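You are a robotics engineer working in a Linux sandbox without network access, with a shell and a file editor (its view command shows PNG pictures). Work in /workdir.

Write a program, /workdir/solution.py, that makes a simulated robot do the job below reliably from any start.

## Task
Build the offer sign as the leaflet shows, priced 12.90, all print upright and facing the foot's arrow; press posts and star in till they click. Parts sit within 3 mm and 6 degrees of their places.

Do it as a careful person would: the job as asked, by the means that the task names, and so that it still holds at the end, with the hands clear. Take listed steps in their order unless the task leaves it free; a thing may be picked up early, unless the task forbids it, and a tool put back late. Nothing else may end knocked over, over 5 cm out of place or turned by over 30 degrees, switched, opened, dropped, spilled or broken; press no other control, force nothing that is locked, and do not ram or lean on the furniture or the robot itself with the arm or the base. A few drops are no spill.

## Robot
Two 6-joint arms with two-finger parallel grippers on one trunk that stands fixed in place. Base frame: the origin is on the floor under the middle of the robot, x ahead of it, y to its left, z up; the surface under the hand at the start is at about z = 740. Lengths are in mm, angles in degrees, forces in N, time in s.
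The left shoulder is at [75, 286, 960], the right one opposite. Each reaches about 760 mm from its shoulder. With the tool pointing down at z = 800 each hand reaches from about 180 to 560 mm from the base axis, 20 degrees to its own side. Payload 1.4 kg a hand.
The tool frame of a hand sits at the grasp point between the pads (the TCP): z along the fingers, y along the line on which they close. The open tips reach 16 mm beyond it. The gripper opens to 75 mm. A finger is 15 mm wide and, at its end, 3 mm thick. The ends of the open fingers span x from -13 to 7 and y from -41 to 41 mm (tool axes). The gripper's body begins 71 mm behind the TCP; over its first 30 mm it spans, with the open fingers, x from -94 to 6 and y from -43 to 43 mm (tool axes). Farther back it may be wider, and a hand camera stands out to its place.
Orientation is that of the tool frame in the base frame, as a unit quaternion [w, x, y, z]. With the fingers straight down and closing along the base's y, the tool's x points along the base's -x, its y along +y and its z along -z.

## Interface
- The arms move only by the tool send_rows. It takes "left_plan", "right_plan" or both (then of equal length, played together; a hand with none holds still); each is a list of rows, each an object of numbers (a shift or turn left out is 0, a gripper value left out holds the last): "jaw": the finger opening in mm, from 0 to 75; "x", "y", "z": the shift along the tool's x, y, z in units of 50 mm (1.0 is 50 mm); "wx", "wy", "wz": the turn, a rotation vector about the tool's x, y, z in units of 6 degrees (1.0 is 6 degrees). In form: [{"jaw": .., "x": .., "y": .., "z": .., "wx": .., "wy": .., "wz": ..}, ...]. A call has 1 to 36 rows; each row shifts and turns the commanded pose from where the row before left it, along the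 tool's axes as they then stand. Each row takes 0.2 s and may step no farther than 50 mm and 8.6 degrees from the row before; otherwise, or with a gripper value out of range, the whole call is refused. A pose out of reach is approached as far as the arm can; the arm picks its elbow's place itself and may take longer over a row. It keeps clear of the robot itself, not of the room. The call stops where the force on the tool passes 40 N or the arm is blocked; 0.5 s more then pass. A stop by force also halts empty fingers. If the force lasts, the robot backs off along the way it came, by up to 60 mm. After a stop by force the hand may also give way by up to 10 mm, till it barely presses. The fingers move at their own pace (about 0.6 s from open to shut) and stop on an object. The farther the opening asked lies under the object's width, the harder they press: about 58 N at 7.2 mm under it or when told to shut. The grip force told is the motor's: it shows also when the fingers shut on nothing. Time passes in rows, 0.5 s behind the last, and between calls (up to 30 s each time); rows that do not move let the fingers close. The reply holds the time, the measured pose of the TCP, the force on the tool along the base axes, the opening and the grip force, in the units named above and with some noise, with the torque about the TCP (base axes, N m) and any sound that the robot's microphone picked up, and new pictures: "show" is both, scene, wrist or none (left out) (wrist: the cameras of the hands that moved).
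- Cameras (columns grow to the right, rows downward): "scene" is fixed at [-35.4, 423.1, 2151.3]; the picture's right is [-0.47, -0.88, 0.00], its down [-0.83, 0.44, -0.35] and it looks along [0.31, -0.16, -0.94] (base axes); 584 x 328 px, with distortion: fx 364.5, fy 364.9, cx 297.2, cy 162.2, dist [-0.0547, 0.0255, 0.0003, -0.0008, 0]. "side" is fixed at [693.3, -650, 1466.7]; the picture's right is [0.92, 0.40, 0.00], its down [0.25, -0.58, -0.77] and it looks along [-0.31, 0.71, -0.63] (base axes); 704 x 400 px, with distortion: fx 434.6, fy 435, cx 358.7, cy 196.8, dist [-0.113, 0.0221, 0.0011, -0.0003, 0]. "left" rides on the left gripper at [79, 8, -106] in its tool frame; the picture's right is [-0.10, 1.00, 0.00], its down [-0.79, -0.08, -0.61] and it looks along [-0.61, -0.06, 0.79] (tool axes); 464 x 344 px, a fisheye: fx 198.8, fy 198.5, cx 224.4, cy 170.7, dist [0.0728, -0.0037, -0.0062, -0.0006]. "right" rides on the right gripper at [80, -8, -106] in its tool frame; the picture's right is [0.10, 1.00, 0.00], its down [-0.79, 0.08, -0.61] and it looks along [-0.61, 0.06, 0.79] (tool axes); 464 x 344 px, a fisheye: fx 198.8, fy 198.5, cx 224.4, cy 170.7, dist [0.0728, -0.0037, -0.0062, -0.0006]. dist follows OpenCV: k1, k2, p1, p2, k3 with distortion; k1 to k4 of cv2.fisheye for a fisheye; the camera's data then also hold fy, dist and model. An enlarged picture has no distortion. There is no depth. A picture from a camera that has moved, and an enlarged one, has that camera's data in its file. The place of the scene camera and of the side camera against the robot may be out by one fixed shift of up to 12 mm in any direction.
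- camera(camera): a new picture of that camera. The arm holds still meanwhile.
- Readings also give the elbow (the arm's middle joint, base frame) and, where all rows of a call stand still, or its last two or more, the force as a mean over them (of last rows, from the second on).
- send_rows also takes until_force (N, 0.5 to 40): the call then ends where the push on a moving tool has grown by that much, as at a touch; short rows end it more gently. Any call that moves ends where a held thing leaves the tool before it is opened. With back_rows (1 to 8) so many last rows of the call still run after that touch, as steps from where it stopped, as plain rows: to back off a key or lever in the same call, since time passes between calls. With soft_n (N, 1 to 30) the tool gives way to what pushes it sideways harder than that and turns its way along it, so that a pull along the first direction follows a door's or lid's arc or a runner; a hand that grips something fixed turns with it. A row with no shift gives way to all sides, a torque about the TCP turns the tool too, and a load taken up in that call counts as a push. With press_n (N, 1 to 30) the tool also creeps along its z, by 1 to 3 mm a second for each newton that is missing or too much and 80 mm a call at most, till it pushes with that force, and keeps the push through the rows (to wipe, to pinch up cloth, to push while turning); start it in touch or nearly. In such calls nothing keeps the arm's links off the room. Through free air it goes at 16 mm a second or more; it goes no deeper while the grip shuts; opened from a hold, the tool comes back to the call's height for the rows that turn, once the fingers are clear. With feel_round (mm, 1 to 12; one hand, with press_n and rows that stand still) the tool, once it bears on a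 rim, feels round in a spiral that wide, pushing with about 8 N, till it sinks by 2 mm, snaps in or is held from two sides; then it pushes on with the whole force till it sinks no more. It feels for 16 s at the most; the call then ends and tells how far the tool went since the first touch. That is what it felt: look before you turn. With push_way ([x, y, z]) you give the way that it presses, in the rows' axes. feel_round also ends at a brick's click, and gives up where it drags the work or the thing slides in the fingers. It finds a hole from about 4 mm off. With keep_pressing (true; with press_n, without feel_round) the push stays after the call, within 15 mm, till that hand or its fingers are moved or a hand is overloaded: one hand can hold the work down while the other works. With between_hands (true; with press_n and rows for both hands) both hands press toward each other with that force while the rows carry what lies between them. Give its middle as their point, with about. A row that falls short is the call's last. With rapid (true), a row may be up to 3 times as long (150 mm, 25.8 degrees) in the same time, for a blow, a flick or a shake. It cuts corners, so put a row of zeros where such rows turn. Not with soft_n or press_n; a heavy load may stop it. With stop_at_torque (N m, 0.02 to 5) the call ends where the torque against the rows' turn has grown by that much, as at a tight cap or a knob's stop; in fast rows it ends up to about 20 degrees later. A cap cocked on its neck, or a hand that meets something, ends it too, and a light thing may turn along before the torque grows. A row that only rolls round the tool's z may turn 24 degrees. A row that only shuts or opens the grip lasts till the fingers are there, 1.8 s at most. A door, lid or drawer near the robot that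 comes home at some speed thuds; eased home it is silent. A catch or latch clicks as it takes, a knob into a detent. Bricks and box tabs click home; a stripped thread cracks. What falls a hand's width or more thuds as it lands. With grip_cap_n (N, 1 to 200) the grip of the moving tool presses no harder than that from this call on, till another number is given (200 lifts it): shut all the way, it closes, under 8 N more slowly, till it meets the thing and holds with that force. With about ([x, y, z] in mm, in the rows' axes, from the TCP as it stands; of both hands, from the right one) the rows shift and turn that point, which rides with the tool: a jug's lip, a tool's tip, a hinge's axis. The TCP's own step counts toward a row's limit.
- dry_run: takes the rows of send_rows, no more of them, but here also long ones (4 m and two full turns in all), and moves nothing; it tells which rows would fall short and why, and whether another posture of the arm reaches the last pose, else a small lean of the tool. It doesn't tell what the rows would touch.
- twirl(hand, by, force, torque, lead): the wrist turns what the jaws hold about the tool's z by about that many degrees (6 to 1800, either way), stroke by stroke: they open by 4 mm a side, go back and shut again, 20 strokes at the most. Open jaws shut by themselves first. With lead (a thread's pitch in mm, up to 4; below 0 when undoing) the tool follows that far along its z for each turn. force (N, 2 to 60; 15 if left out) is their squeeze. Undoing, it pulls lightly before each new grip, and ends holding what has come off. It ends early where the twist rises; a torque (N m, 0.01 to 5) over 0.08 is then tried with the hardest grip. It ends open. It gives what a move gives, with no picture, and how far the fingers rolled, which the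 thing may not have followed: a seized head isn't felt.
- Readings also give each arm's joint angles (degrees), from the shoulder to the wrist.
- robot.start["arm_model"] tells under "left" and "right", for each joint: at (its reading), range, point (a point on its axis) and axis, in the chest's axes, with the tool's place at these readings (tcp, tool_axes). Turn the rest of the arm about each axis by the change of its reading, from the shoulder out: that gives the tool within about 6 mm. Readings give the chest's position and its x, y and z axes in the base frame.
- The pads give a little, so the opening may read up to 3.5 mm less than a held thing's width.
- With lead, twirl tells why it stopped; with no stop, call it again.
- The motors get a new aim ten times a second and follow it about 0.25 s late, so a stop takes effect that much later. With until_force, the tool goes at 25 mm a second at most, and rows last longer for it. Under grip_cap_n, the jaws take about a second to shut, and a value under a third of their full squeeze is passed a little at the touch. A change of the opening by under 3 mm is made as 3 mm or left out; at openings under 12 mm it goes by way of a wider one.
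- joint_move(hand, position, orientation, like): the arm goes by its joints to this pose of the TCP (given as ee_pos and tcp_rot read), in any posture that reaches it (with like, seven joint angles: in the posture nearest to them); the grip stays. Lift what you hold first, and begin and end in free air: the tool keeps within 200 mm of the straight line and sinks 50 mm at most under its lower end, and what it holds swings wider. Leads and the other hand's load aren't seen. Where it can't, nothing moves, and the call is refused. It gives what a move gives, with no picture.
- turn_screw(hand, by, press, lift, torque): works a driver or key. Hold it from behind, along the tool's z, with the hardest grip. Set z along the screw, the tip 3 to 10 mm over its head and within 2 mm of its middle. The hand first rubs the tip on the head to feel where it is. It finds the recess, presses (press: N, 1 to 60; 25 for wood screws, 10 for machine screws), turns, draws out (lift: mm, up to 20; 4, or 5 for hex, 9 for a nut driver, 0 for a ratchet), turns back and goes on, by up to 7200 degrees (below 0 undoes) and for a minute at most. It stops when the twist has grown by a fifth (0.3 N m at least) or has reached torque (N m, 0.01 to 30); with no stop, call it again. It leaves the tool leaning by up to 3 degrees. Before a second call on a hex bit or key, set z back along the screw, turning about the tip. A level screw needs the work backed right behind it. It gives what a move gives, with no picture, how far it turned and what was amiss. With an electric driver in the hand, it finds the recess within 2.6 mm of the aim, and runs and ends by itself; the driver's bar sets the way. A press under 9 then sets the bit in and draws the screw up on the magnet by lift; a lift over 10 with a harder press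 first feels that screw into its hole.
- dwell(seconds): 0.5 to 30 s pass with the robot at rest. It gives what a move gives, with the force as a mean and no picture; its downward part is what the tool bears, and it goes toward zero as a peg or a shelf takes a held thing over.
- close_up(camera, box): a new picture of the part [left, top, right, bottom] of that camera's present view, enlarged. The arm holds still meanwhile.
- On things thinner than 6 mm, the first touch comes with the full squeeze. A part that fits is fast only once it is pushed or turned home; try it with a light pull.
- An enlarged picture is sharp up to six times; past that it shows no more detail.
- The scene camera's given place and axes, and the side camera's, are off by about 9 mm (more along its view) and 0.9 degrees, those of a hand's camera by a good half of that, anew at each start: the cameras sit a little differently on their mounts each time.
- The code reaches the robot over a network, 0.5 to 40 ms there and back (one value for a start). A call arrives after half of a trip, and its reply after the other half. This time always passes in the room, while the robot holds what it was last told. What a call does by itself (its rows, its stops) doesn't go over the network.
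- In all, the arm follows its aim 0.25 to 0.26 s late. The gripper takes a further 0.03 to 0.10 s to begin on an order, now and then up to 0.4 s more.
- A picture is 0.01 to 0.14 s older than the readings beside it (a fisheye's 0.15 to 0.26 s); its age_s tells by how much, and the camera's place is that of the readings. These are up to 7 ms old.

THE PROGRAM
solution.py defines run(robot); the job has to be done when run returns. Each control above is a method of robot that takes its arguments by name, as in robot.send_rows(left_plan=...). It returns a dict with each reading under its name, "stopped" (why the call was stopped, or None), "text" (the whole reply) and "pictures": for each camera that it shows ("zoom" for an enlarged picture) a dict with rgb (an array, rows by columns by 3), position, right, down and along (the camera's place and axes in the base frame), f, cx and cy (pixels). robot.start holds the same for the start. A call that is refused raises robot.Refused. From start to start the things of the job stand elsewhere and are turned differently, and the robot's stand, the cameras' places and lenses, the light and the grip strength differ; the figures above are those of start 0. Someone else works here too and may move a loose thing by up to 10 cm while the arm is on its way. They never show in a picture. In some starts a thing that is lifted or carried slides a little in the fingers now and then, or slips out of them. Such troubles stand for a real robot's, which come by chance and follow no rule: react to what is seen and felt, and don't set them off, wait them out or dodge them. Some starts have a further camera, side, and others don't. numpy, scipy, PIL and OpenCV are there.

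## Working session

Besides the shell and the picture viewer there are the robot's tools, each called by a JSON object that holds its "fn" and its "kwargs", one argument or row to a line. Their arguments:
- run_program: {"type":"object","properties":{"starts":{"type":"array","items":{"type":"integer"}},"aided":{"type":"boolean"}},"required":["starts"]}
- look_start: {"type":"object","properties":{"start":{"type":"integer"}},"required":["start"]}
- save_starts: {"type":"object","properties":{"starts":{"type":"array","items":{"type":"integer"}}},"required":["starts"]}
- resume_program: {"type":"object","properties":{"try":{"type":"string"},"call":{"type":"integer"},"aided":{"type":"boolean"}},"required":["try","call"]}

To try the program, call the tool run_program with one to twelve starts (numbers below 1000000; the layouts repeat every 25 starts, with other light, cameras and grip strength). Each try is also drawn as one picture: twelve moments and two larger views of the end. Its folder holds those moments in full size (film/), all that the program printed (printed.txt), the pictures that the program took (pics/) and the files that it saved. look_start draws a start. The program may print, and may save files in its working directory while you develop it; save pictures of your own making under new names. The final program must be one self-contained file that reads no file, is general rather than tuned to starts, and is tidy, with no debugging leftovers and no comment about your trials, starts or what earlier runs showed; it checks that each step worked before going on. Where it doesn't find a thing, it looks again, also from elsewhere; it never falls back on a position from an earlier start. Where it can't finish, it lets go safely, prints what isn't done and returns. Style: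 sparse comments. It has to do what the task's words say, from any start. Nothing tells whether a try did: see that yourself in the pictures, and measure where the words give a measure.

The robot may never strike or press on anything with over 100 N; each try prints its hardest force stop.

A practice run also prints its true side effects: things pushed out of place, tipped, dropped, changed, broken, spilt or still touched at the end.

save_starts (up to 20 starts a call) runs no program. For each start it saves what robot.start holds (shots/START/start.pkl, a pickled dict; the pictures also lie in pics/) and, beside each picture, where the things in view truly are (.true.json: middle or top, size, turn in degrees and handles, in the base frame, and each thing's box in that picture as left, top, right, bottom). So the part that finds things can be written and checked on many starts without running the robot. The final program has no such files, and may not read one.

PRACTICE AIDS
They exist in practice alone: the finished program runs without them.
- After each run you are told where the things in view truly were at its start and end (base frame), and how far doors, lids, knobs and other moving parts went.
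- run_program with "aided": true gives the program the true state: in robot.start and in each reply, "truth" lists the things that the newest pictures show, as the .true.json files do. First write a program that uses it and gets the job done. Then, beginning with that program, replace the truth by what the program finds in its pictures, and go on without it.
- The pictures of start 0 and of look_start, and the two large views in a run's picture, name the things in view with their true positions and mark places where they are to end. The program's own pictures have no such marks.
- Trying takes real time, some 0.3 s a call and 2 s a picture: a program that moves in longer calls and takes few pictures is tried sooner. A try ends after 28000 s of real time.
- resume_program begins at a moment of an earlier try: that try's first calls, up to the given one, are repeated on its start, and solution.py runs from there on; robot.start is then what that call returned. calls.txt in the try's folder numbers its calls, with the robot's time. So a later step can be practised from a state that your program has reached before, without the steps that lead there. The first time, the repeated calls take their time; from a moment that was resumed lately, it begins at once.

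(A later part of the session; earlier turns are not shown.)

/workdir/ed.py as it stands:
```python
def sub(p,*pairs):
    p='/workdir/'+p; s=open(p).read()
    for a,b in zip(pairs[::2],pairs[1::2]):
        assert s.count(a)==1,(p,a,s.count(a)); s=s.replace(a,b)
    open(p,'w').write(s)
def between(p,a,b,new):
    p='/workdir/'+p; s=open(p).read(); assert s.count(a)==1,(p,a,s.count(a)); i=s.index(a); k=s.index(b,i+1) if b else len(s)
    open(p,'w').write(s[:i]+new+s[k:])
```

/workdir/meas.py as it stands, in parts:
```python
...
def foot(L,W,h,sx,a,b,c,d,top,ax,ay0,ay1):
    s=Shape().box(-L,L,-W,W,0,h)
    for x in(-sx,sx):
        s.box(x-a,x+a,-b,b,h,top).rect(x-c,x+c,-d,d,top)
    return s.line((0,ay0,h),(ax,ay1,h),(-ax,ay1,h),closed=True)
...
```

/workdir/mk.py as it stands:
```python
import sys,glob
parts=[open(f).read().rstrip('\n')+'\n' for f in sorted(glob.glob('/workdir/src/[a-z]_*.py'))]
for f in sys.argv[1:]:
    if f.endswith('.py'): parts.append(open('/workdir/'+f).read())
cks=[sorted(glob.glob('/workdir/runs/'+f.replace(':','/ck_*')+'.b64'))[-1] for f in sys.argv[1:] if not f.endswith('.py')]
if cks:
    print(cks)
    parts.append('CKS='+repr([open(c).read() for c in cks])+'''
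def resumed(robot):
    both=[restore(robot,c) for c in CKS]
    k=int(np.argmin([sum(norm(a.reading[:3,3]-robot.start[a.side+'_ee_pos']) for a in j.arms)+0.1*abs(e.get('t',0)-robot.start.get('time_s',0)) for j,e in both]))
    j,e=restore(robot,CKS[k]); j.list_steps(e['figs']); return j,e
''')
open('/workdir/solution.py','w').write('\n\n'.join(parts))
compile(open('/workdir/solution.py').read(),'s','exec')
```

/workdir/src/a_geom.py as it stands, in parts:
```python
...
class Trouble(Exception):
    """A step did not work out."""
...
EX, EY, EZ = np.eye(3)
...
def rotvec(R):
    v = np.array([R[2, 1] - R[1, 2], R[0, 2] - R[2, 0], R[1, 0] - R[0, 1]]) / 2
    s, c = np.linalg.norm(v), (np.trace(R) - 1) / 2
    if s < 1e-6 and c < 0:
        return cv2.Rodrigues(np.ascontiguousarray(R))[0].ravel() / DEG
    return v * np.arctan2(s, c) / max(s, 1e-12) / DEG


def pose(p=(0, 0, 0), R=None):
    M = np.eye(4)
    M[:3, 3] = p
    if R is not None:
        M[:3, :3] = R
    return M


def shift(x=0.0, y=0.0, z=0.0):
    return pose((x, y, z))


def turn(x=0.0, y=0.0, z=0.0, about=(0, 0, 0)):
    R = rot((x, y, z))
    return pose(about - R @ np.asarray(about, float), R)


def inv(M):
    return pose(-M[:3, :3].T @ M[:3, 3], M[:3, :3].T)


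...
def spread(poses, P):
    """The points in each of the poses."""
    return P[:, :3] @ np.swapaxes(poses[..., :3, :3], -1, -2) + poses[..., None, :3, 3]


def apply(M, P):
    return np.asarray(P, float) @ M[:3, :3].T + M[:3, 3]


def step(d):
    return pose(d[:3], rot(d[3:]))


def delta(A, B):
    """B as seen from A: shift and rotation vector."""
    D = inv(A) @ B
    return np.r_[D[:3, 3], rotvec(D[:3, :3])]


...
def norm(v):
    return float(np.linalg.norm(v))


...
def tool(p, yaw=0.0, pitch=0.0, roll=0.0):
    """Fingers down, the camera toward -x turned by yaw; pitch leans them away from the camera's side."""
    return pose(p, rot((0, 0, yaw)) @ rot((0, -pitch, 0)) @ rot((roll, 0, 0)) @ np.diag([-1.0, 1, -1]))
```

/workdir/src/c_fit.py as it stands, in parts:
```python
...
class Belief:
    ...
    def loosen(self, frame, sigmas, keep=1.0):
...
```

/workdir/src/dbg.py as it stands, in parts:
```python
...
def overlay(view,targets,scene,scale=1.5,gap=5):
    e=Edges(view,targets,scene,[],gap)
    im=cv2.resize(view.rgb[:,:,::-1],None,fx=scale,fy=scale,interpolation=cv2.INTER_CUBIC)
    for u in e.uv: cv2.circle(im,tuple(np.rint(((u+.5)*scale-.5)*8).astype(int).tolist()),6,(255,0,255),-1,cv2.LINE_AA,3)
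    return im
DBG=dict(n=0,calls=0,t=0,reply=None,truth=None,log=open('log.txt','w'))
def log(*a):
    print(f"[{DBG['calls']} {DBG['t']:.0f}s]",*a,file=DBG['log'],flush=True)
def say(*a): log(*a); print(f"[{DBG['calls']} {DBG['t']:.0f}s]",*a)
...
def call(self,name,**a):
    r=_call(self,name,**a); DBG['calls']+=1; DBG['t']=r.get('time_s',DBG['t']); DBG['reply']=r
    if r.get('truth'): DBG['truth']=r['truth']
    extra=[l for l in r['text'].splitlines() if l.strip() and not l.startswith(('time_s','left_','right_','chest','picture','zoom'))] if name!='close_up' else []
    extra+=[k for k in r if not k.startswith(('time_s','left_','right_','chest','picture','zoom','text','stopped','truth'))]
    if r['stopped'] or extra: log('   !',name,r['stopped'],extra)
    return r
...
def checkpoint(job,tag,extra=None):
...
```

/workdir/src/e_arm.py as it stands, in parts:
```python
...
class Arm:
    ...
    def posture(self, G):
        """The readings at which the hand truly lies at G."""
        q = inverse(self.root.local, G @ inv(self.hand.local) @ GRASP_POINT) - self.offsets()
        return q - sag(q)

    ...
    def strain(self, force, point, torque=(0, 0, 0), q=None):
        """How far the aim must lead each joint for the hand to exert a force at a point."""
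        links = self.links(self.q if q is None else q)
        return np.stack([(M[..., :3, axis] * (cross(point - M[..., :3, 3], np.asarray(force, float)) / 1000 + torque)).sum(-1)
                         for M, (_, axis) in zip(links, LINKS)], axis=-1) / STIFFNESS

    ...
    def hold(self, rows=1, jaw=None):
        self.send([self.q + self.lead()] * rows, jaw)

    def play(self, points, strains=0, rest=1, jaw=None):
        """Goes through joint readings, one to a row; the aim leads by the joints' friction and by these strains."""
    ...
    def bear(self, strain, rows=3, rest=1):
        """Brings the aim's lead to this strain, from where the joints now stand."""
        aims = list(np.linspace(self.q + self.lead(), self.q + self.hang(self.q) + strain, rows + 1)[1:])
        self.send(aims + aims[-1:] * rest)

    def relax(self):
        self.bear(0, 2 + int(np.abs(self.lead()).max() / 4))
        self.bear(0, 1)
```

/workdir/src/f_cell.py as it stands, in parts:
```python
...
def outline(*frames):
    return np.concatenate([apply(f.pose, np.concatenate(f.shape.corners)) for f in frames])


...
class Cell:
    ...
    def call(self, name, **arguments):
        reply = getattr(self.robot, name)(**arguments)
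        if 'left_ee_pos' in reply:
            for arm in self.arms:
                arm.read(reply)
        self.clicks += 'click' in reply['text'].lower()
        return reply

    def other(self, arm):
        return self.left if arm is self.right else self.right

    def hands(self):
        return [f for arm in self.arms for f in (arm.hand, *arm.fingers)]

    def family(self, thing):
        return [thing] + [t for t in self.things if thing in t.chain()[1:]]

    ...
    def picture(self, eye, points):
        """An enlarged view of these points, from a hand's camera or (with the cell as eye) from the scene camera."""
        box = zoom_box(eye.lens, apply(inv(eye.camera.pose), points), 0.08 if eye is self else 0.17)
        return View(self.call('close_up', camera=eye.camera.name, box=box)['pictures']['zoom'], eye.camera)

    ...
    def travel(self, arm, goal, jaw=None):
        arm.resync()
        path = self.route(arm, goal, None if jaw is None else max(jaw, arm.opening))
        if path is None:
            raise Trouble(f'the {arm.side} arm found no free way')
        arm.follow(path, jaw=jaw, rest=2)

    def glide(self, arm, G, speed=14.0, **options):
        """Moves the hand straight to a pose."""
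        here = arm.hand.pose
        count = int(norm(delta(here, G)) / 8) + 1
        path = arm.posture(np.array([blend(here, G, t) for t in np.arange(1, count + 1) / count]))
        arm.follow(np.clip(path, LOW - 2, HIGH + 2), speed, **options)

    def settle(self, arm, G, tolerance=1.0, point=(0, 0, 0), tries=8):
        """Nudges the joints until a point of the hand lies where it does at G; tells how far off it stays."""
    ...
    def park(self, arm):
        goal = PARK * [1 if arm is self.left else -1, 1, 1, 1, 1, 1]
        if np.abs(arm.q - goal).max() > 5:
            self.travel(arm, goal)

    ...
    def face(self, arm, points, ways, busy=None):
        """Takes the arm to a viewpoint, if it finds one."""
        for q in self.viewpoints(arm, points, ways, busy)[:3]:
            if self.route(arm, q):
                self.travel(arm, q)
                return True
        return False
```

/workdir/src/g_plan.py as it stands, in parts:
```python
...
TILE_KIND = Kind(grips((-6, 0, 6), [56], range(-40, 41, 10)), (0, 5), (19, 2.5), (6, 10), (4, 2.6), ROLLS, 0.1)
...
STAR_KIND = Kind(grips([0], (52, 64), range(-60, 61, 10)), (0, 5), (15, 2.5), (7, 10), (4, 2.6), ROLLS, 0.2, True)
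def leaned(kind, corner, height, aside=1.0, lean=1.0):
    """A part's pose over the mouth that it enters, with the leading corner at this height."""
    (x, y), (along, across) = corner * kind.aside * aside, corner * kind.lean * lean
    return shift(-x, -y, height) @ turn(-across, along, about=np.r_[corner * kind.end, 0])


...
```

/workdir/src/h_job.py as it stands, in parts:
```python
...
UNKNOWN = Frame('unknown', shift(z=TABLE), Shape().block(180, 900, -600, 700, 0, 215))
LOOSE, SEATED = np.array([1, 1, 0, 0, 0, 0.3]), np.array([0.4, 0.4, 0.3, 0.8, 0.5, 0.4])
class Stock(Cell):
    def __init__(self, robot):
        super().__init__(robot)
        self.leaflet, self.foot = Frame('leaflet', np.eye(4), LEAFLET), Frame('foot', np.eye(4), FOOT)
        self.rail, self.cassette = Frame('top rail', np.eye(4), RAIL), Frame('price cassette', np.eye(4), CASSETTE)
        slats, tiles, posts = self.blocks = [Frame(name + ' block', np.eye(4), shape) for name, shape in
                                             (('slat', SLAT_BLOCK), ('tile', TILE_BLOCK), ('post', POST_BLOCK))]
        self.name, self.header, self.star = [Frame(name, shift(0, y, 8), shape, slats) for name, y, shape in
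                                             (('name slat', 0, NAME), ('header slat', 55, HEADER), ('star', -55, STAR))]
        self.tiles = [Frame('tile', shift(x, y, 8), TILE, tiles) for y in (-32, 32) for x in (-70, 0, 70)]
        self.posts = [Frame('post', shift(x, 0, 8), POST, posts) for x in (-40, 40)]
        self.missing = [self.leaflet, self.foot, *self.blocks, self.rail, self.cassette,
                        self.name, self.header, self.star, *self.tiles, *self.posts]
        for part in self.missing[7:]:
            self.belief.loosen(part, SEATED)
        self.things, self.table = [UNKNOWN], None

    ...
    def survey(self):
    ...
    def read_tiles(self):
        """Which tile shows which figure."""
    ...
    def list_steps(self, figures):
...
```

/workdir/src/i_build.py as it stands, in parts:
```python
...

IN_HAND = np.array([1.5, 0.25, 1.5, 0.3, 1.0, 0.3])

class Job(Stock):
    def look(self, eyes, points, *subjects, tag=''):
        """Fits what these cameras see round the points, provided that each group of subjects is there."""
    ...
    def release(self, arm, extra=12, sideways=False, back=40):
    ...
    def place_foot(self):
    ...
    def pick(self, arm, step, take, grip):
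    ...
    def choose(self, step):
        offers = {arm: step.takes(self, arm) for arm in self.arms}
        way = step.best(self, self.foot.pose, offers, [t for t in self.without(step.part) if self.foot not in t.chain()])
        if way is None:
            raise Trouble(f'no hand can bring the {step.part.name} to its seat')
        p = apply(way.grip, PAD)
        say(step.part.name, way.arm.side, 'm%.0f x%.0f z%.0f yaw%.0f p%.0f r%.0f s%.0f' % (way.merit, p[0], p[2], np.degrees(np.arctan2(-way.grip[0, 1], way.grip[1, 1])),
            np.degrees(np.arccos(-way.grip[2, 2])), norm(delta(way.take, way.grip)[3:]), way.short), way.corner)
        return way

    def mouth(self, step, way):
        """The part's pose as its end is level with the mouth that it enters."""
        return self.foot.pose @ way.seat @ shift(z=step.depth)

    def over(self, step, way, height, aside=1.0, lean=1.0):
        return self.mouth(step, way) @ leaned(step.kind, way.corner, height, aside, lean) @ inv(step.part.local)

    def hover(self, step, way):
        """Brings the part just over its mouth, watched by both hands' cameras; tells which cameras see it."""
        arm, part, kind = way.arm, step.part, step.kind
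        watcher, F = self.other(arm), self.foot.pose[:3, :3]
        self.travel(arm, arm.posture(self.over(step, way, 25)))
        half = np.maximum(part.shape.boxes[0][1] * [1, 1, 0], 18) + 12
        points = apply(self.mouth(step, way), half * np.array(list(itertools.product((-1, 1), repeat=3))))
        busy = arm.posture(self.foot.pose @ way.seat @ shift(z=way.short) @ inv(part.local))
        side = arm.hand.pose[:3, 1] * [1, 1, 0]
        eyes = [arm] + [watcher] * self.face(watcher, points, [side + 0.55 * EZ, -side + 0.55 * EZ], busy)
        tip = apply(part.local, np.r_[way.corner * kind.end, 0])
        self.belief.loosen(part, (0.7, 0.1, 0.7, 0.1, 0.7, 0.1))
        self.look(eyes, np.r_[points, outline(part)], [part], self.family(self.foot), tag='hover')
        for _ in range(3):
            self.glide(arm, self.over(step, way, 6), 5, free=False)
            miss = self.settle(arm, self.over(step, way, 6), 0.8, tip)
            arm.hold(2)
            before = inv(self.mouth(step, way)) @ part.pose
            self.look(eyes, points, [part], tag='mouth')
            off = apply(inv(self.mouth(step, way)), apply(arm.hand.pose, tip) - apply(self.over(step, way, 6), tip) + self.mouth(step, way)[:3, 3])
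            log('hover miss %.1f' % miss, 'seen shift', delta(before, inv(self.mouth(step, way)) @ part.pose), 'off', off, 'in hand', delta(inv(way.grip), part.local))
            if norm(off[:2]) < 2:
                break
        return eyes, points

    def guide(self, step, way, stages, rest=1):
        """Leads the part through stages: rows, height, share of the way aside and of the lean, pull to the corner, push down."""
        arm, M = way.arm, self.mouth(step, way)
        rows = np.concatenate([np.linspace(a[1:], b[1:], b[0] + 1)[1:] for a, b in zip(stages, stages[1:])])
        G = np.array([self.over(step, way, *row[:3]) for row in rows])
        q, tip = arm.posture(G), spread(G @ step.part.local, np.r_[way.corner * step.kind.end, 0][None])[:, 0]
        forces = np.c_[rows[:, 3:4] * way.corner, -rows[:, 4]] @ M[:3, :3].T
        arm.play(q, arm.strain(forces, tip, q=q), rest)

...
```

View /workdir/v/m.png

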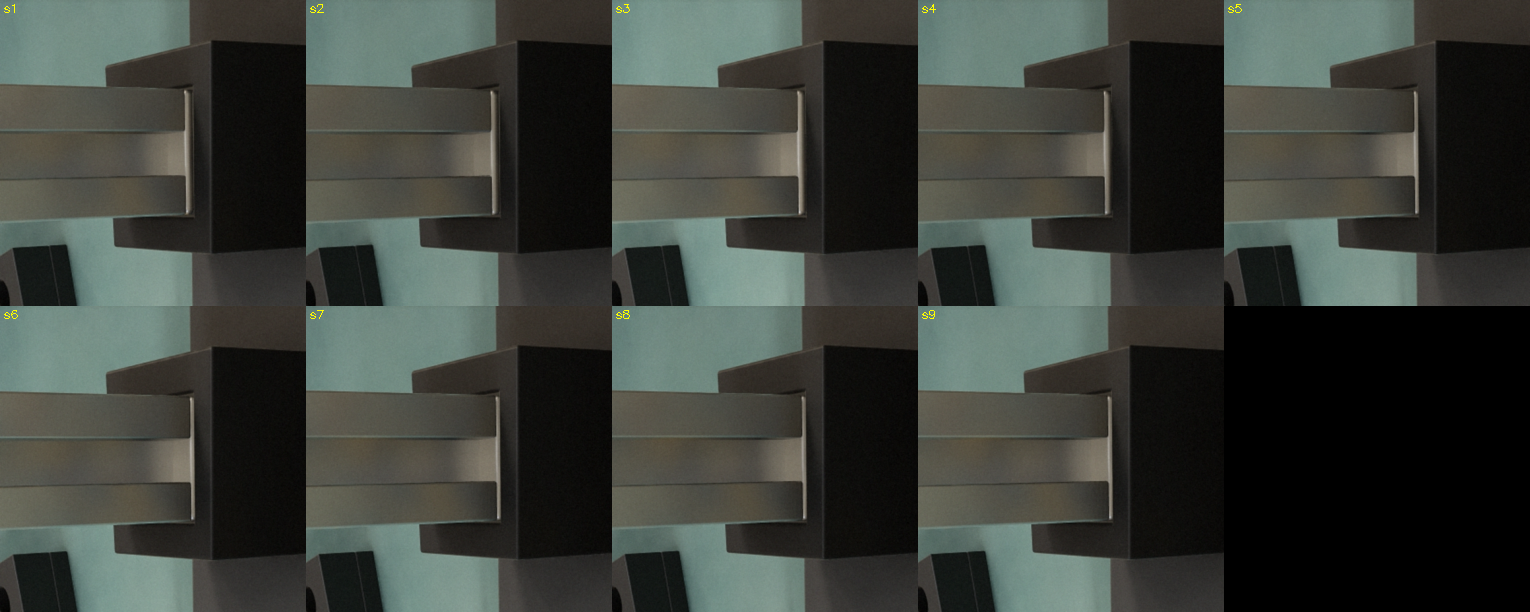

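```bash
cd /workdir
python3 - <<'EOF'
from ed import *
between('src/dbg.py',"    extra=[l for l","    if r['stopped'] or extra","""    extra=[l[:150] for l in r['text'].splitlines() if l.strip() and 'allow a turn' not in l and not l.startswith(('time_s','left_','right_','chest','picture','zoom'))] if name!='close_up' else []
""")
sub('src/f_cell.py',"self.clicks += 'click' in reply['text'].lower()","self.clicks += any(sound in str(reply.get('heard')) for sound in ('snap', 'click'))")
between('src/i_build.py',"    def mouth(self",None,'''    def mouth(self, step, way):
        """The part's pose as its end is level with the mouth that it enters."""
        host = self.host(step)
        return host.pose @ inv(self.seats.get(host, np.eye(4))) @ way.seat @ shift(z=step.depth)

    def host(self, step):
        return self.cassette if step.kind is TILE_KIND else self.rail if step.kind is STAR_KIND else self.foot

    def over(self, step, way, height, aside=1.0, lean=1.0, twist=0.0):
        """The hand's pose that holds the part over its mouth."""
        swing = turn(z=twist, about=np.r_[way.corner * step.kind.end, 0])
        return self.mouth(step, way) @ swing @ leaned(step.kind, way.corner, height, aside, lean) @ inv(step.part.local)

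    def sunk(self, step, way):
        """How far the part is in its mouth."""
        return -(inv(self.mouth(step, way)) @ step.part.pose)[2, 3]

    def watch(self, step, way):
        """Brings the other hand's camera to bear on the mouth; tells the points to look at and the cameras that see them."""
        arm, part, watcher = way.arm, step.part, self.other(way.arm)
        half = np.maximum(part.shape.boxes[0][1] * [1, 1, 0], 18) + 12
        points = apply(self.mouth(step, way), half * np.array(list(itertools.product((-1, 1), repeat=3))))
        busy = arm.posture(self.over(step, way, way.short - step.depth, 0, 0))
        side = arm.hand.pose[:3, 1] * [1, 1, 0]
        return [arm] + [watcher] * self.face(watcher, points, [side + 0.55 * EZ, -side + 0.55 * EZ], busy), points

    def hover(self, step, way, eyes, points):
        """Brings the part's leading corner just over the mouth."""
        arm, part = way.arm, step.part
        self.belief.loosen(part, np.abs(np.kron(np.eye(2), way.grip[:3, :3])) @ SLIP)
        self.look(eyes, np.r_[points, outline(part)], [part], self.family(self.foot), tag='hover')
        for _ in range(3):
            tip = apply(part.local, np.r_[way.corner * step.kind.end, 0])
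            self.glide(arm, self.over(step, way, 6), 5, free=False)
            miss = self.settle(arm, self.over(step, way, 6), 0.8, tip, 5)
            arm.hold(2)
            before = self.tipstate(step, way)
            self.look(eyes, points, [part], tag='mouth')
            off = apply(arm.hand.pose, tip) - apply(self.over(step, way, 6), tip)
            log('hover miss %.1f' % miss, 'seen', self.tipstate(step, way) - before, 'at', self.tipstate(step, way), 'in hand', delta(inv(way.grip), part.local))
            if norm(off[:2]) < 1.5:
                break

    def guide(self, step, way, *stages):
        """Leads the part through stages: rows, height, share of the way aside and of the lean, twist, pull to the corner, push down."""
        arm, M = way.arm, self.mouth(step, way)
        rows = np.concatenate([np.linspace(a[1:], b[1:], b[0] + 1)[1:] for a, b in zip(stages, stages[1:])])
        G = np.array([self.over(step, way, *row[:4]) for row in rows])
        q, tip = arm.posture(G), spread(G @ step.part.local, np.r_[way.corner * step.kind.end, 0] * rows[-1, 2:3] * [[1]])[:, 0]
        forces = np.c_[rows[:, 4:5] * way.corner, -rows[:, 5]] @ M[:3, :3].T
        arm.play(q, arm.strain(forces, tip, q=q))
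        log('   guide', stages[-1], self.tipstate(step, way))

    def tipstate(self, step, way):
        c = np.r_[way.corner * step.kind.end, 0]
        D = inv(self.mouth(step, way)) @ step.part.pose
        return np.r_[apply(D, c) - c, rotvec(D[:3, :3])]

    def enter(self, step, way):
        """Sets the leading corner into the mouth, draws it to the walls and stands the part up; tells if it went in."""
        stages = [(0, 6, 1, 1, 0, 0, 0), (6, -3, 1, 1, 0, 0, 0), (3, -3, 1, 1, 0, 0, 2), (6, -4, 0, 1, 0, 1, 2.5), (8, -7, 0, 0, 0, 1, 2.5)]
        if step.part.shape.boxes[0][1][0] > 50:
            stages = [(0, 6, 1, 1, 0, 0, 0), (6, -5, 1, 1, 0, 0, 0), (5, -5, 0, 1, 0, 0.8, 0), (8, -8, 0, 0, 0, 0.8, 1)]
        for a, b in zip(stages, stages[1:]):
            self.guide(step, way, a, b)
            snap(self, 'enter')
        for twist in (1.5, -1.5, 3, -3):
            if self.sunk(step, way) > 5:
                break
            self.guide(step, way, (0, -8, 0, 0, 0, 0.8, 2), (4, -8, 0, 0, twist, 0.8, 2), (4, -8, 0, 0, 0, 0, 2))
            snap(self, 'twist')
        return self.sunk(step, way) > 5

    def press(self, step, way):
        clicks = self.clicks
        for force in (8, 13, 17, 20, 23, 26):
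            way.arm.bear(way.arm.strain(-force * EZ, step.part.pose[:3, 3]), 3)
            log('   press', force, way.arm.force, self.tipstate(step, way))
            if self.clicks > clicks:
                return True
        return False

    def mount(self, step, way):
        arm, part = way.arm, step.part
        self.travel(arm, arm.posture(self.over(step, way, 25)))
        eyes, points = self.watch(step, way)
        DBG['eyes'] = eyes, points
        for attempt in range(4):
            self.hover(step, way, eyes, points)
            checkpoint(self, 'hover%d' % self.steps.index(step), dict(figs=self.figures, way=tuple(way), eyes=eyes, points=points))
            if self.enter(step, way):
                break
            arm.relax()
            self.glide(arm, shift(z=15) @ arm.hand.pose, 5, free=False)
        else:
            raise Trouble(f'the {part.name} does not go in')
        start, end = -self.sunk(step, way), way.short - step.depth
        self.guide(step, way, (0, start, 0, 0, 0, 0, 1), (3 + int(abs(end - start) / 6), end, 0, 0, 0, 0, 0.5),
                   (3, end, 0, 0, 0, 0, 0 if way.short else 3))
        snap(self, 'down')
        if step.kind.clicks and not self.press(step, way):
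            raise Trouble(f'the {part.name} does not click')
        self.release(arm, 12, step.sideways, 40 if step.sideways else 25)
        host = self.host(step)
        part.parent, part.local = host, inv(self.seats.get(host, np.eye(4))) @ way.seat
        self.seats[part] = way.seat
        self.belief.loosen(part, SEATED / 8 if step.kind.clicks else SEATED, keep=0)
        self.look(eyes, outline(part), [part], tag='seated')
        log('seated', delta(way.seat, inv(self.foot.pose) @ part.pose))

    def do(self, step):
        way = self.choose(step)
        self.park(self.other(way.arm))
        self.pick(way.arm, step, way.take, way.grip)
        self.mount(step, way)
        step.done = True


step_ = step
''')
sub('src/i_build.py',"IN_HAND = np.array([1.5, 0.25, 1.5, 0.3, 1.0, 0.3])","IN_HAND, SLIP = np.array([1.5, 0.25, 1.5, 0.3, 1.0, 0.3]), np.array([2, 0.1, 2, 0.1, 1.5, 0.1])")
sub('src/h_job.py',"self.things, self.table = [UNKNOWN], None","self.things, self.table, self.seats = [UNKNOWN], None, {}")
open('src/dbg.py','a').write('''
def snap(j,tag):
    eyes,points=DBG['eyes']; e=eyes[-1]
    v=j.picture(e,points); DBG['n']+=1; cv2.imwrite(f"o_{DBG['n']:03d}_{tag}_{e.side}.jpg",overlay(v,j.things,j.things+j.hands()),[1,88])
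''')
EOF
cat > ex/e5.py <<'EOF'
def run(robot):
    if 'CKS' in globals():
        j,e=resumed(robot); j.figures=e['figs']
        for st in j.steps: st.done=st.part in j.seats
    else:
        j=Job(robot); j.survey(); j.figures=j.read_tiles(); j.list_steps(j.figures); checkpoint(j,'survey',dict(figs=j.figures))
    try:
        if not j.seats and not getattr(j,'placed',0): j.place_foot(); j.placed=1
        for k,st in enumerate(j.steps):
            if not st.done: checkpoint(j,'step%d'%k,dict(figs=j.figures)); j.do(st)
    except Trouble as e: say('TROUBLE',e)
    except Exception: say(traceback.format_exc()[-600:])
EOF
sed -i 's/^        say(step.part.name, way.arm.side/        log("==", step.part.name, way.arm.side/' src/i_build.py
python3 mk.py src/dbg.py ex/e5.py
```

```text
(no output)
```

{"fn": "run_program", "kwargs": {
  "starts": [0,2,9],
  "aided": true
}}

```text
start 0: the program ran to its end; ended at 394 s after 275 calls; force stops 0; side effects: sign post0 is still touched; picture: runs/025_start0/film.png
truly, at the start (base frame, mm): sign foot middle [600.0, -85.0, 757.0], turned -161.0 degrees; name slat middle [457.0, 279.0, 769.0], turned -62.0 degrees; header slat middle [506.0, 306.0, 769.0], turned -62.0 degrees; price cassette middle [270.0, 434.0, 778.0], turned -92.0 degrees; figure nine tile middle [259.0, -129.0, 780.0], turned -76.0 degrees; figure one tile middle [293.0, -265.0, 780.0], turned -76.0 degrees; figure zero tile middle [321.0, -113.0, 780.0], turned -76.0 degrees; figure two tile middle [338.0, -181.0, 780.0], turned -76.0 degrees; top rail middle [384.0, 67.0, 749.0], turned -12.0 degrees; sign post middle [521.0, -327.0, 846.0], turned -121.0 degrees; sign post middle [563.0, -258.0, 846.0], turned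 -121.0 degrees; sale star middle [409.0, 253.0, 788.0], turned -62.0 degrees; figure five tile middle [276.0, -197.0, 780.0], turned -76.0 degrees; figure seven tile middle [355.0, -249.0, 780.0], turned -76.0 degrees; tile block middle [307.0, -189.0, 751.0], turned -76.0 degrees; post block middle [542.0, -292.0, 757.0], turned -121.0 degrees
truly, at the end (base frame, mm): sign foot middle [356.0, 32.0, 757.0], turned -162.0 degrees; name slat middle [457.0, 279.0, 769.0], turned -62.0 degrees; header slat middle [506.0, 306.0, 769.0], turned -62.0 degrees; price cassette middle [270.0, 434.0, 778.0], turned -92.0 degrees; figure nine tile middle [259.0, -129.0, 780.0], turned -76.0 degrees; figure one tile middle [293.0, -265.0, 780.0], turned -76.0 degrees; figure zero tile middle [321.0, -113.0, 780.0], turned -76.0 degrees; figure two tile middle [338.0, -181.0, 780.0], turned -76.0 degrees; top rail middle [447.0, 521.0, 749.0], turned 39.0 degrees; sign post middle [259.0, -1.0, 885.0], turned 18.0 degrees; sign post middle [457.0, 65.0, 851.0], turned -162.0 degrees; sale star middle [409.0, 253.0, 788.0], turned -62.0 degrees; figure five tile middle [276.0, -197.0, 780.0], turned -76.0 degrees; tile block middle [307.0, -189.0, 751.0], turned -76.0 degrees; figure seven tile middle [355.0, -249.0, 780.0], turned -76.0 degrees; slat block middle [457.0, 279.0, 750.0], turned -62.0 degrees
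[275 394s] TROUBLE the post does not go in

start 2: the program ran to its end; ended at 487 s after 295 calls; force stops 0; side effects: sign one is still touched; picture: runs/025_start2/film.png
truly, at the start (base frame, mm): sign foot middle [467.0, 113.0, 757.0], turned 90.0 degrees; name slat middle [504.0, 426.0, 769.0], turned -100.0 degrees; header slat middle [558.0, 416.0, 769.0], turned -100.0 degrees; price cassette middle [357.0, 371.0, 778.0], turned -90.0 degrees; figure nine tile middle [443.0, -175.0, 780.0], turned -77.0 degrees; figure one tile middle [475.0, -311.0, 780.0], turned -77.0 degrees; figure zero tile middle [505.0, -160.0, 780.0], turned -77.0 degrees; figure two tile middle [521.0, -228.0, 780.0], turned -77.0 degrees; top rail middle [331.0, 98.0, 749.0], turned 79.0 degrees; sign post middle [669.0, -281.0, 846.0], turned -89.0 degrees; sign post middle [668.0, -201.0, 846.0], turned -89.0 degrees; sale star middle [449.0, 435.0, 788.0], turned -100.0 degrees; end cap middle [349.0, -632.0, 751.0], turned -178.0 degrees; end cap middle [409.0, -632.0, 751.0], turned -178.0 degrees; figure five tile middle [459.0, -243.0, 780.0], turned -77.0 degrees; figure seven tile middle [537.0, -296.0, 780.0], turned -77.0 degrees
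truly, at the end (base frame, mm): sign foot middle [319.0, 78.0, 757.0], turned 90.0 degrees; name slat middle [319.0, 78.0, 795.0], turned 90.0 degrees; header slat middle [558.0, 416.0, 769.0], turned -100.0 degrees; price cassette middle [318.0, 78.0, 854.0], turned 90.0 degrees; figure nine tile middle [443.0, -175.0, 780.0], turned -77.0 degrees; figure one tile middle [325.0, 8.0, 884.0], turned 89.0 degrees; figure zero tile middle [505.0, -160.0, 780.0], turned -77.0 degrees; figure two tile middle [521.0, -228.0, 780.0], turned -77.0 degrees; top rail middle [355.0, -257.0, 749.0], turned 100.0 degrees; sign post middle [318.0, 184.0, 851.0], turned -89.0 degrees; sign post middle [319.0, -28.0, 851.0], turned -89.0 degrees; sale star middle [449.0, 435.0, 788.0], turned -100.0 degrees; figure five tile middle [459.0, -243.0, 780.0], turned -77.0 degrees; tile block middle [490.0, -236.0, 751.0], turned -77.0 degrees; figure seven tile middle [537.0, -296.0, 780.0], turned -77.0 degrees
[295 487s] TROUBLE the tile is not where it was

start 9: the program ran to its end; ended at 141 s after 68 calls; force stops 0; side effects: none; picture: runs/025_start9/film.png
truly, at the start (base frame, mm): sign foot middle [540.0, 65.0, 757.0], turned 58.0 degrees; name slat middle [478.0, 427.0, 769.0], turned -65.0 degrees; header slat middle [528.0, 450.0, 769.0], turned -65.0 degrees; price cassette middle [304.0, 296.0, 778.0], turned -84.0 degrees; figure nine tile middle [400.0, -184.0, 780.0], turned -62.0 degrees; figure one tile middle [465.0, -308.0, 780.0], turned -62.0 degrees; figure zero tile middle [457.0, -154.0, 780.0], turned -62.0 degrees; figure two tile middle [490.0, -216.0, 780.0], turned -62.0 degrees; top rail middle [385.0, 120.0, 749.0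], turned -91.0 degrees; sign post middle [748.0, -204.0, 846.0], turned -58.0 degrees; sign post middle [705.0, -137.0, 846.0], turned -58.0 degrees; sale star middle [428.0, 404.0, 788.0], turned -65.0 degrees; figure five tile middle [433.0, -246.0, 780.0], turned -62.0 degrees; tile block middle [461.0, -231.0, 751.0], turned -62.0 degrees; figure seven tile middle [522.0, -278.0, 780.0], turned -62.0 degrees; slat block middle [478.0, 427.0, 750.0], turned -65.0 degrees
truly, at the end (base frame, mm): sign foot middle [556.0, 112.0, 757.0], turned 58.0 degrees; name slat middle [478.0, 427.0, 769.0], turned -65.0 degrees; header slat middle [528.0, 450.0, 769.0], turned -65.0 degrees; price cassette middle [304.0, 296.0, 778.0], turned -84.0 degrees; figure nine tile middle [400.0, -184.0, 780.0], turned -62.0 degrees; figure one tile middle [465.0, -308.0, 780.0], turned -62.0 degrees; figure zero tile middle [457.0, -154.0, 780.0], turned -62.0 degrees; figure two tile middle [490.0, -216.0, 780.0], turned -62.0 degrees; top rail middle [384.0, 342.0, 749.0], turned -60.0 degrees; sign post middle [748.0, -204.0, 846.0], turned -58.0 degrees; sign post middle [705.0, -137.0, 846.0], turned -58.0 degrees; sale star middle [428.0, 404.0, 788.0], turned -65.0 degrees; tile block middle [461.0, -231.0, 751.0], turned -62.0 degrees; figure five tile middle [433.0, -246.0, 780.0], turned -62.0 degrees; figure seven tile middle [522.0, -278.0, 780.0], turned -62.0 degrees; post block middle [726.0, -170.0, 757.0], turned -58.0 degrees
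[68 141s] TROUBLE the foot is not where it was
```

```bash
cd /workdir; for s in 2; do sed -n '/== post/,$p' runs/025_start$s/log.txt | grep -v -e fit# -e 'grasp miss' -e shut -e lifted -e 'in hand \[.*\]$x' | sed 's/np.float64//g' | cut -c1-170 | head -120; echo; done
```

```text
[89 169s] == post right m23 x0 z145 yaw90 p45 r0 s0 [-1.  1.]
[101 195s] in hand [ 0.5  1.3 -0.4  0.1  0.   0.2]
[116 215s] hover miss 1.5 seen [-0.1 -0.8  0.1  0.   0.1  0.5] at [ 4.5 -5.5  4.7 -8.1 -6.   0.6] in hand [ 0.6  0.6 -2.2 -0.3 -0.1 -0.6]
[122 219s] hover miss 0.5 seen [-0.5 -0.1 -0.2  0.1 -0.   0.2] at [ 3.8 -4.   5.4 -8.  -5.9 -0. ] in hand [ 0.6  0.6 -2.1 -0.3 -0.1 -0.5]
[123 221s]    guide (6, -3, 1, 1, 0, 0, 0) [ 0.5 -2.6 -1.  -7.8 -5.7  0. ]
[125 223s]    guide (3, -3, 1, 1, 0, 0, 2) [ 1.5 -1.2 -1.  -7.6 -5.5  0.1]
[127 225s]    guide (6, -4, 0, 1, 0, 1, 2.5) [ 0.8 -1.6 -8.6 -8.2 -6.2 -0.4]
[129 227s]    guide (8, -7, 0, 0, 0, 1, 2.5) [ -1.9  -0.9 -10.6  -0.4   0.2  -0.2]
[131 229s]    guide (3, (-22.0), 0, 0, 0, 0, 3) [ -1.4   0.4 -18.4   0.4  -0.2   0.4]
[133 230s]    press 8 [0.9 0.1 7.3] [ -1.9   0.9 -17.8   0.6  -0.1   0.6]
[134 232s]    press 13 [ 0.7  0.4 12.9] [ -1.6   1.5 -17.3   0.7  -0.2   0.5]
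[135 233s]    ! send_rows None ['heard: snap']
[135 233s]    press 17 [ 0.2 -0.5 16. ] [  1.1   2.2 -18.    0.7  -0.4   0.5]
[141 239s] seated [-0.   0.  -0.  -0.1 -0.   0. ]
[141 239s] == post right m23 x0 z145 yaw90 p45 r0 s0 [1. 1.]
[154 267s] in hand [-0.5 -2.5  0.6 -0.8  0.4 -0.2]
[165 282s] hover miss 4.4 seen [-0.1 -1.5 -0.5 -0.2 -0.3  0.3] at [-8.7 -3.9  8.  -7.8  6.3  0.4] in hand [-0.4 -2.1  0.3 -1.3  0.3 -0.1]
[170 285s] hover miss 0.5 seen [-0.3 -0.7 -0.2 -0.2  0.1  0.3] at [-4.2 -4.6  4.9 -8.2  6.3  0.3] in hand [-0.4 -2.4  0.6 -1.7  0.3  0. ]
[171 287s]    guide (6, -3, 1, 1, 0, 0, 0) [-7.4 -2.3  1.4 -7.6  6.4  0.1]
[173 289s]    guide (3, -3, 1, 1, 0, 0, 2) [-7.5 -2.7 -0.3 -7.7  6.7  0.1]
[175 291s]    guide (6, -4, 0, 1, 0, 1, 2.5) [-3.   0.4 -0.9 -7.9  6.6  0.2]
[177 293s]    guide (8, -7, 0, 0, 0, 1, 2.5) [ -0.5   1.2 -11.8  -0.5   0.3  -0.2]
[179 295s]    guide (3, (-22.0), 0, 0, 0, 0, 3) [ -1.   -0.1 -17.4   0.4   0.1   0.3]
[181 296s]    press 8 [1.4 2.3 6.4] [ -1.4  -0.1 -16.5   0.3   0.2   0.4]
[182 298s]    press 13 [ 0.4  1.7 10.9] [ -1.4  -0.6 -16.2   0.3   0.1   0.4]
[183 299s]    ! send_rows None ['heard: snap']
[183 299s]    press 17 [ 0.5 -1.9 13.4] [ -1.    1.2 -16.5   0.3   0.1   0.2]
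[188 305s] seated [-0.   0.   0.  -0.1 -0.  -0. ]
[188 305s] == name slat left m12 x40 z32 yaw180 p0 r0 s36 [1. 0.]
[204 335s] in hand [-0.9 -0.   1.7 -0.1 -0.1  0. ]
[215 356s] hover miss 0.4 seen [-1.4  0.7 -0.1 -0.2  0.  -0.2] at [-3.6  0.6  5.4 -0.1  2.8 -0.3] in hand [-0.9 -0.2  1.8 -0.1 -0.2  0.1]
[216 359s]    guide (6, -5, 1, 1, 0, 0, 0) [-1.8 -0.5 -5.7 -0.   2.5  0.2]
[218 360s]    guide (5, -5, 0, 1, 0, 0.8, 0) [ 1.4 -0.3 -6.3  0.1  2.3 -0.2]
[220 363s]    guide (8, -8, 0, 0, 0, 0.8, 1) [  0.8   0.4 -10.3   0.4   0.   -0. ]
[222 369s]    guide (3, (-127.0), 0, 0, 0, 0, 0) [   0.4   -0.  -128.6    0.2    0.2    0.2]
[229 374s] seated [-0.  -0.2  0.4 -0.4  0.4 -0.1]
[229 374s] == price cassette left m20 x30 z14 yaw180 p15 r0 s24 [1. 0.]
[244 403s] in hand [-0.3 -0.1 -0.3 -0.2 -0.2  0.1]
[257 430s] hover miss 0.7 seen [-0.4  0.4 -1.9 -0.1 -0.3  0. ] at [-3.3  0.9  3.  -0.1  2.2  0. ] in hand [-0.  -0.1  1.3  0.1  0.   0.2]
[258 432s]    guide (6, -5, 1, 1, 0, 0, 0) [-1.8 -1.  -5.1 -0.   2.8 -0.3]
[260 434s]    guide (5, -5, 0, 1, 0, 0.8, 0) [ 1.3 -1.1 -5.4 -0.1  1.9  0.1]
[262 436s]    guide (8, -8, 0, 0, 0, 0.8, 1) [ 0.5 -0.7 -8.3 -0.   0.   0. ]
[264 441s]    guide (3, (-97.0), 0, 0, 0, 0, 0) [ -0.1   0.1 -97.9   0.3  -0.4   0. ]
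[271 446s] seated [ 0.3  0.4 -1.2  0.7  0.2 -0.4]
[271 446s] == tile right m27 x0 z56 yaw-0 p10 r0 s0 [1. 1.]
[284 472s] in hand [ 2.3 -0.4 -0.8  0.  -0.1 -0.3]
[295 487s] TROUBLE the tile is not where it was
```

```bash
cd /workdir && wc -l src/*.py && cat mk.py ex/e5.py src/dbg.py
```

```text
  114 src/a_geom.py
  169 src/b_shapes.py
  258 src/c_fit.py
  102 src/d_find.py
   52 src/dbg.py
  243 src/e_arm.py
   38 src/exp0.py
  238 src/f_cell.py
  244 src/g_plan.py
  111 src/h_job.py
  268 src/i_build.py
   42 src/kin0.py
 1879 total
import sys,glob
parts=[open(f).read().rstrip('\n')+'\n' for f in sorted(glob.glob('/workdir/src/[a-z]_*.py'))]
for f in sys.argv[1:]:
    if f.endswith('.py'): parts.append(open('/workdir/'+f).read())
cks=[sorted(glob.glob('/workdir/runs/'+f.replace(':','/ck_*')+'.b64'))[-1] for f in sys.argv[1:] if not f.endswith('.py')]
if cks:
    print(cks)
    parts.append('CKS='+repr([open(c).read() for c in cks])+'''
def resumed(robot):
    both=[restore(robot,c) for c in CKS]
    k=int(np.argmin([sum(norm(a.reading[:3,3]-robot.start[a.side+'_ee_pos']) for a in j.arms)+0.1*abs(e.get('t',0)-robot.start.get('time_s',0)) for j,e in both]))
    j,e=restore(robot,CKS[k]); j.list_steps(e['figs']); return j,e
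''')
open('/workdir/solution.py','w').write('\n\n'.join(parts))
compile(open('/workdir/solution.py').read(),'s','exec')
def run(robot):
    if 'CKS' in globals():
        j,e=resumed(robot); j.figures=e['figs']
        for st in j.steps: st.done=st.part in j.seats
    else:
        j=Job(robot); j.survey(); j.figures=j.read_tiles(); j.list_steps(j.figures); checkpoint(j,'survey',dict(figs=j.figures))
    try:
        if not j.seats and not getattr(j,'placed',0): j.place_foot(); j.placed=1
        for k,st in enumerate(j.steps):
            if not st.done: checkpoint(j,'step%d'%k,dict(figs=j.figures)); j.do(st)
    except Trouble as e: say('TROUBLE',e)
    except Exception: say(traceback.format_exc()[-600:])
# ---- development only
import pickle, time, io, base64, zlib, traceback
np.set_printoptions(precision=1,suppress=True,linewidth=200)
def overlay(view,targets,scene,scale=1.5,gap=5):
    e=Edges(view,targets,scene,[],gap)
    im=cv2.resize(view.rgb[:,:,::-1],None,fx=scale,fy=scale,interpolation=cv2.INTER_CUBIC)
    for u in e.uv: cv2.circle(im,tuple(np.rint(((u+.5)*scale-.5)*8).astype(int).tolist()),6,(255,0,255),-1,cv2.LINE_AA,3)
    return im
DBG=dict(n=0,calls=0,t=0,reply=None,truth=None,log=open('log.txt','w'))
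def log(*a):
    print(f"[{DBG['calls']} {DBG['t']:.0f}s]",*a,file=DBG['log'],flush=True)
def say(*a): log(*a); print(f"[{DBG['calls']} {DBG['t']:.0f}s]",*a)
def trace(F,tag=''):
    n=DBG['n']+1
    for v,t in F.jobs:
        DBG['n']+=1; cv2.imwrite(f"o_{DBG['n']:03d}_{tag}_{v.camera.name}.jpg",overlay(v,t,F.scene),[1,88])
    seen=[t for t in dict.fromkeys(F.targets) if F.targets.count(t)>=10]
    log(f'  fit#{n}',tag,'d%.1f'%norm(F.state),' '.join('%s %.2f'%(t.name[:4]+t.name[4:].partition(' ')[2][:1],F.support(t)) for t in seen))
_call=Cell.call
def call(self,name,**a):
    r=_call(self,name,**a); DBG['calls']+=1; DBG['t']=r.get('time_s',DBG['t']); DBG['reply']=r
    if r.get('truth'): DBG['truth']=r['truth']
    extra=[l[:150] for l in r['text'].splitlines() if l.strip() and 'allow a turn' not in l and not l.startswith(('time_s','left_','right_','chest','picture','zoom'))] if name!='close_up' else []
    if r['stopped'] or extra: log('   !',name,r['stopped'],extra)
    return r
Cell.call=call
def truths():
    T={}
    for t in DBG['truth'] or []: T.setdefault(t['name'],[]).append(t)
    return T
def _globals():
    return {k:v for k,v in globals().items() if isinstance(v,(type,Shape,Kind,Frame)) and (not isinstance(v,type) or v.__module__==Frame.__module__)}
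def checkpoint(job,tag,extra=None):
    ids={id(v):k for k,v in _globals().items()}; ids[id(job.robot)]='robot'; ids[id(FINGERS[0])]='F0'; ids[id(FINGERS[1])]='F1'
    class P(pickle.Pickler):
        def persistent_id(s,o):
            if isinstance(o,np.ndarray) and o.dtype==np.uint8 and o.ndim==3: return 'rgb %d %d'%o.shape[:2]
            return ids.get(id(o))
    b=io.BytesIO(); steps=job.__dict__.pop('steps',None)
    P(b).dump((job,dict(extra or {},t=DBG['t']),DBG['calls']))
    if steps is not None: job.steps=steps
    open(f"ck_{DBG['calls']:04d}_{tag}.b64",'w').write(base64.b64encode(zlib.compress(b.getvalue())).decode())
def restore(robot,text):
    G=_globals(); G.update(robot=robot,F0=FINGERS[0],F1=FINGERS[1])
    class U(pickle.Unpickler):
        def persistent_load(s,k): return np.zeros([int(v) for v in k.split()[1:]]+[3],np.uint8) if k.startswith('rgb ') else G[k]
    job,extra,DBG['calls']=U(io.BytesIO(zlib.decompress(base64.b64decode(text)))).load()
    return job,extra

def snap(j,tag):
    eyes,points=DBG['eyes']; e=eyes[-1]
    v=j.picture(e,points); DBG['n']+=1; cv2.imwrite(f"o_{DBG['n']:03d}_{tag}_{e.side}.jpg",overlay(v,j.things,j.things+j.hands()),[1,88])
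```

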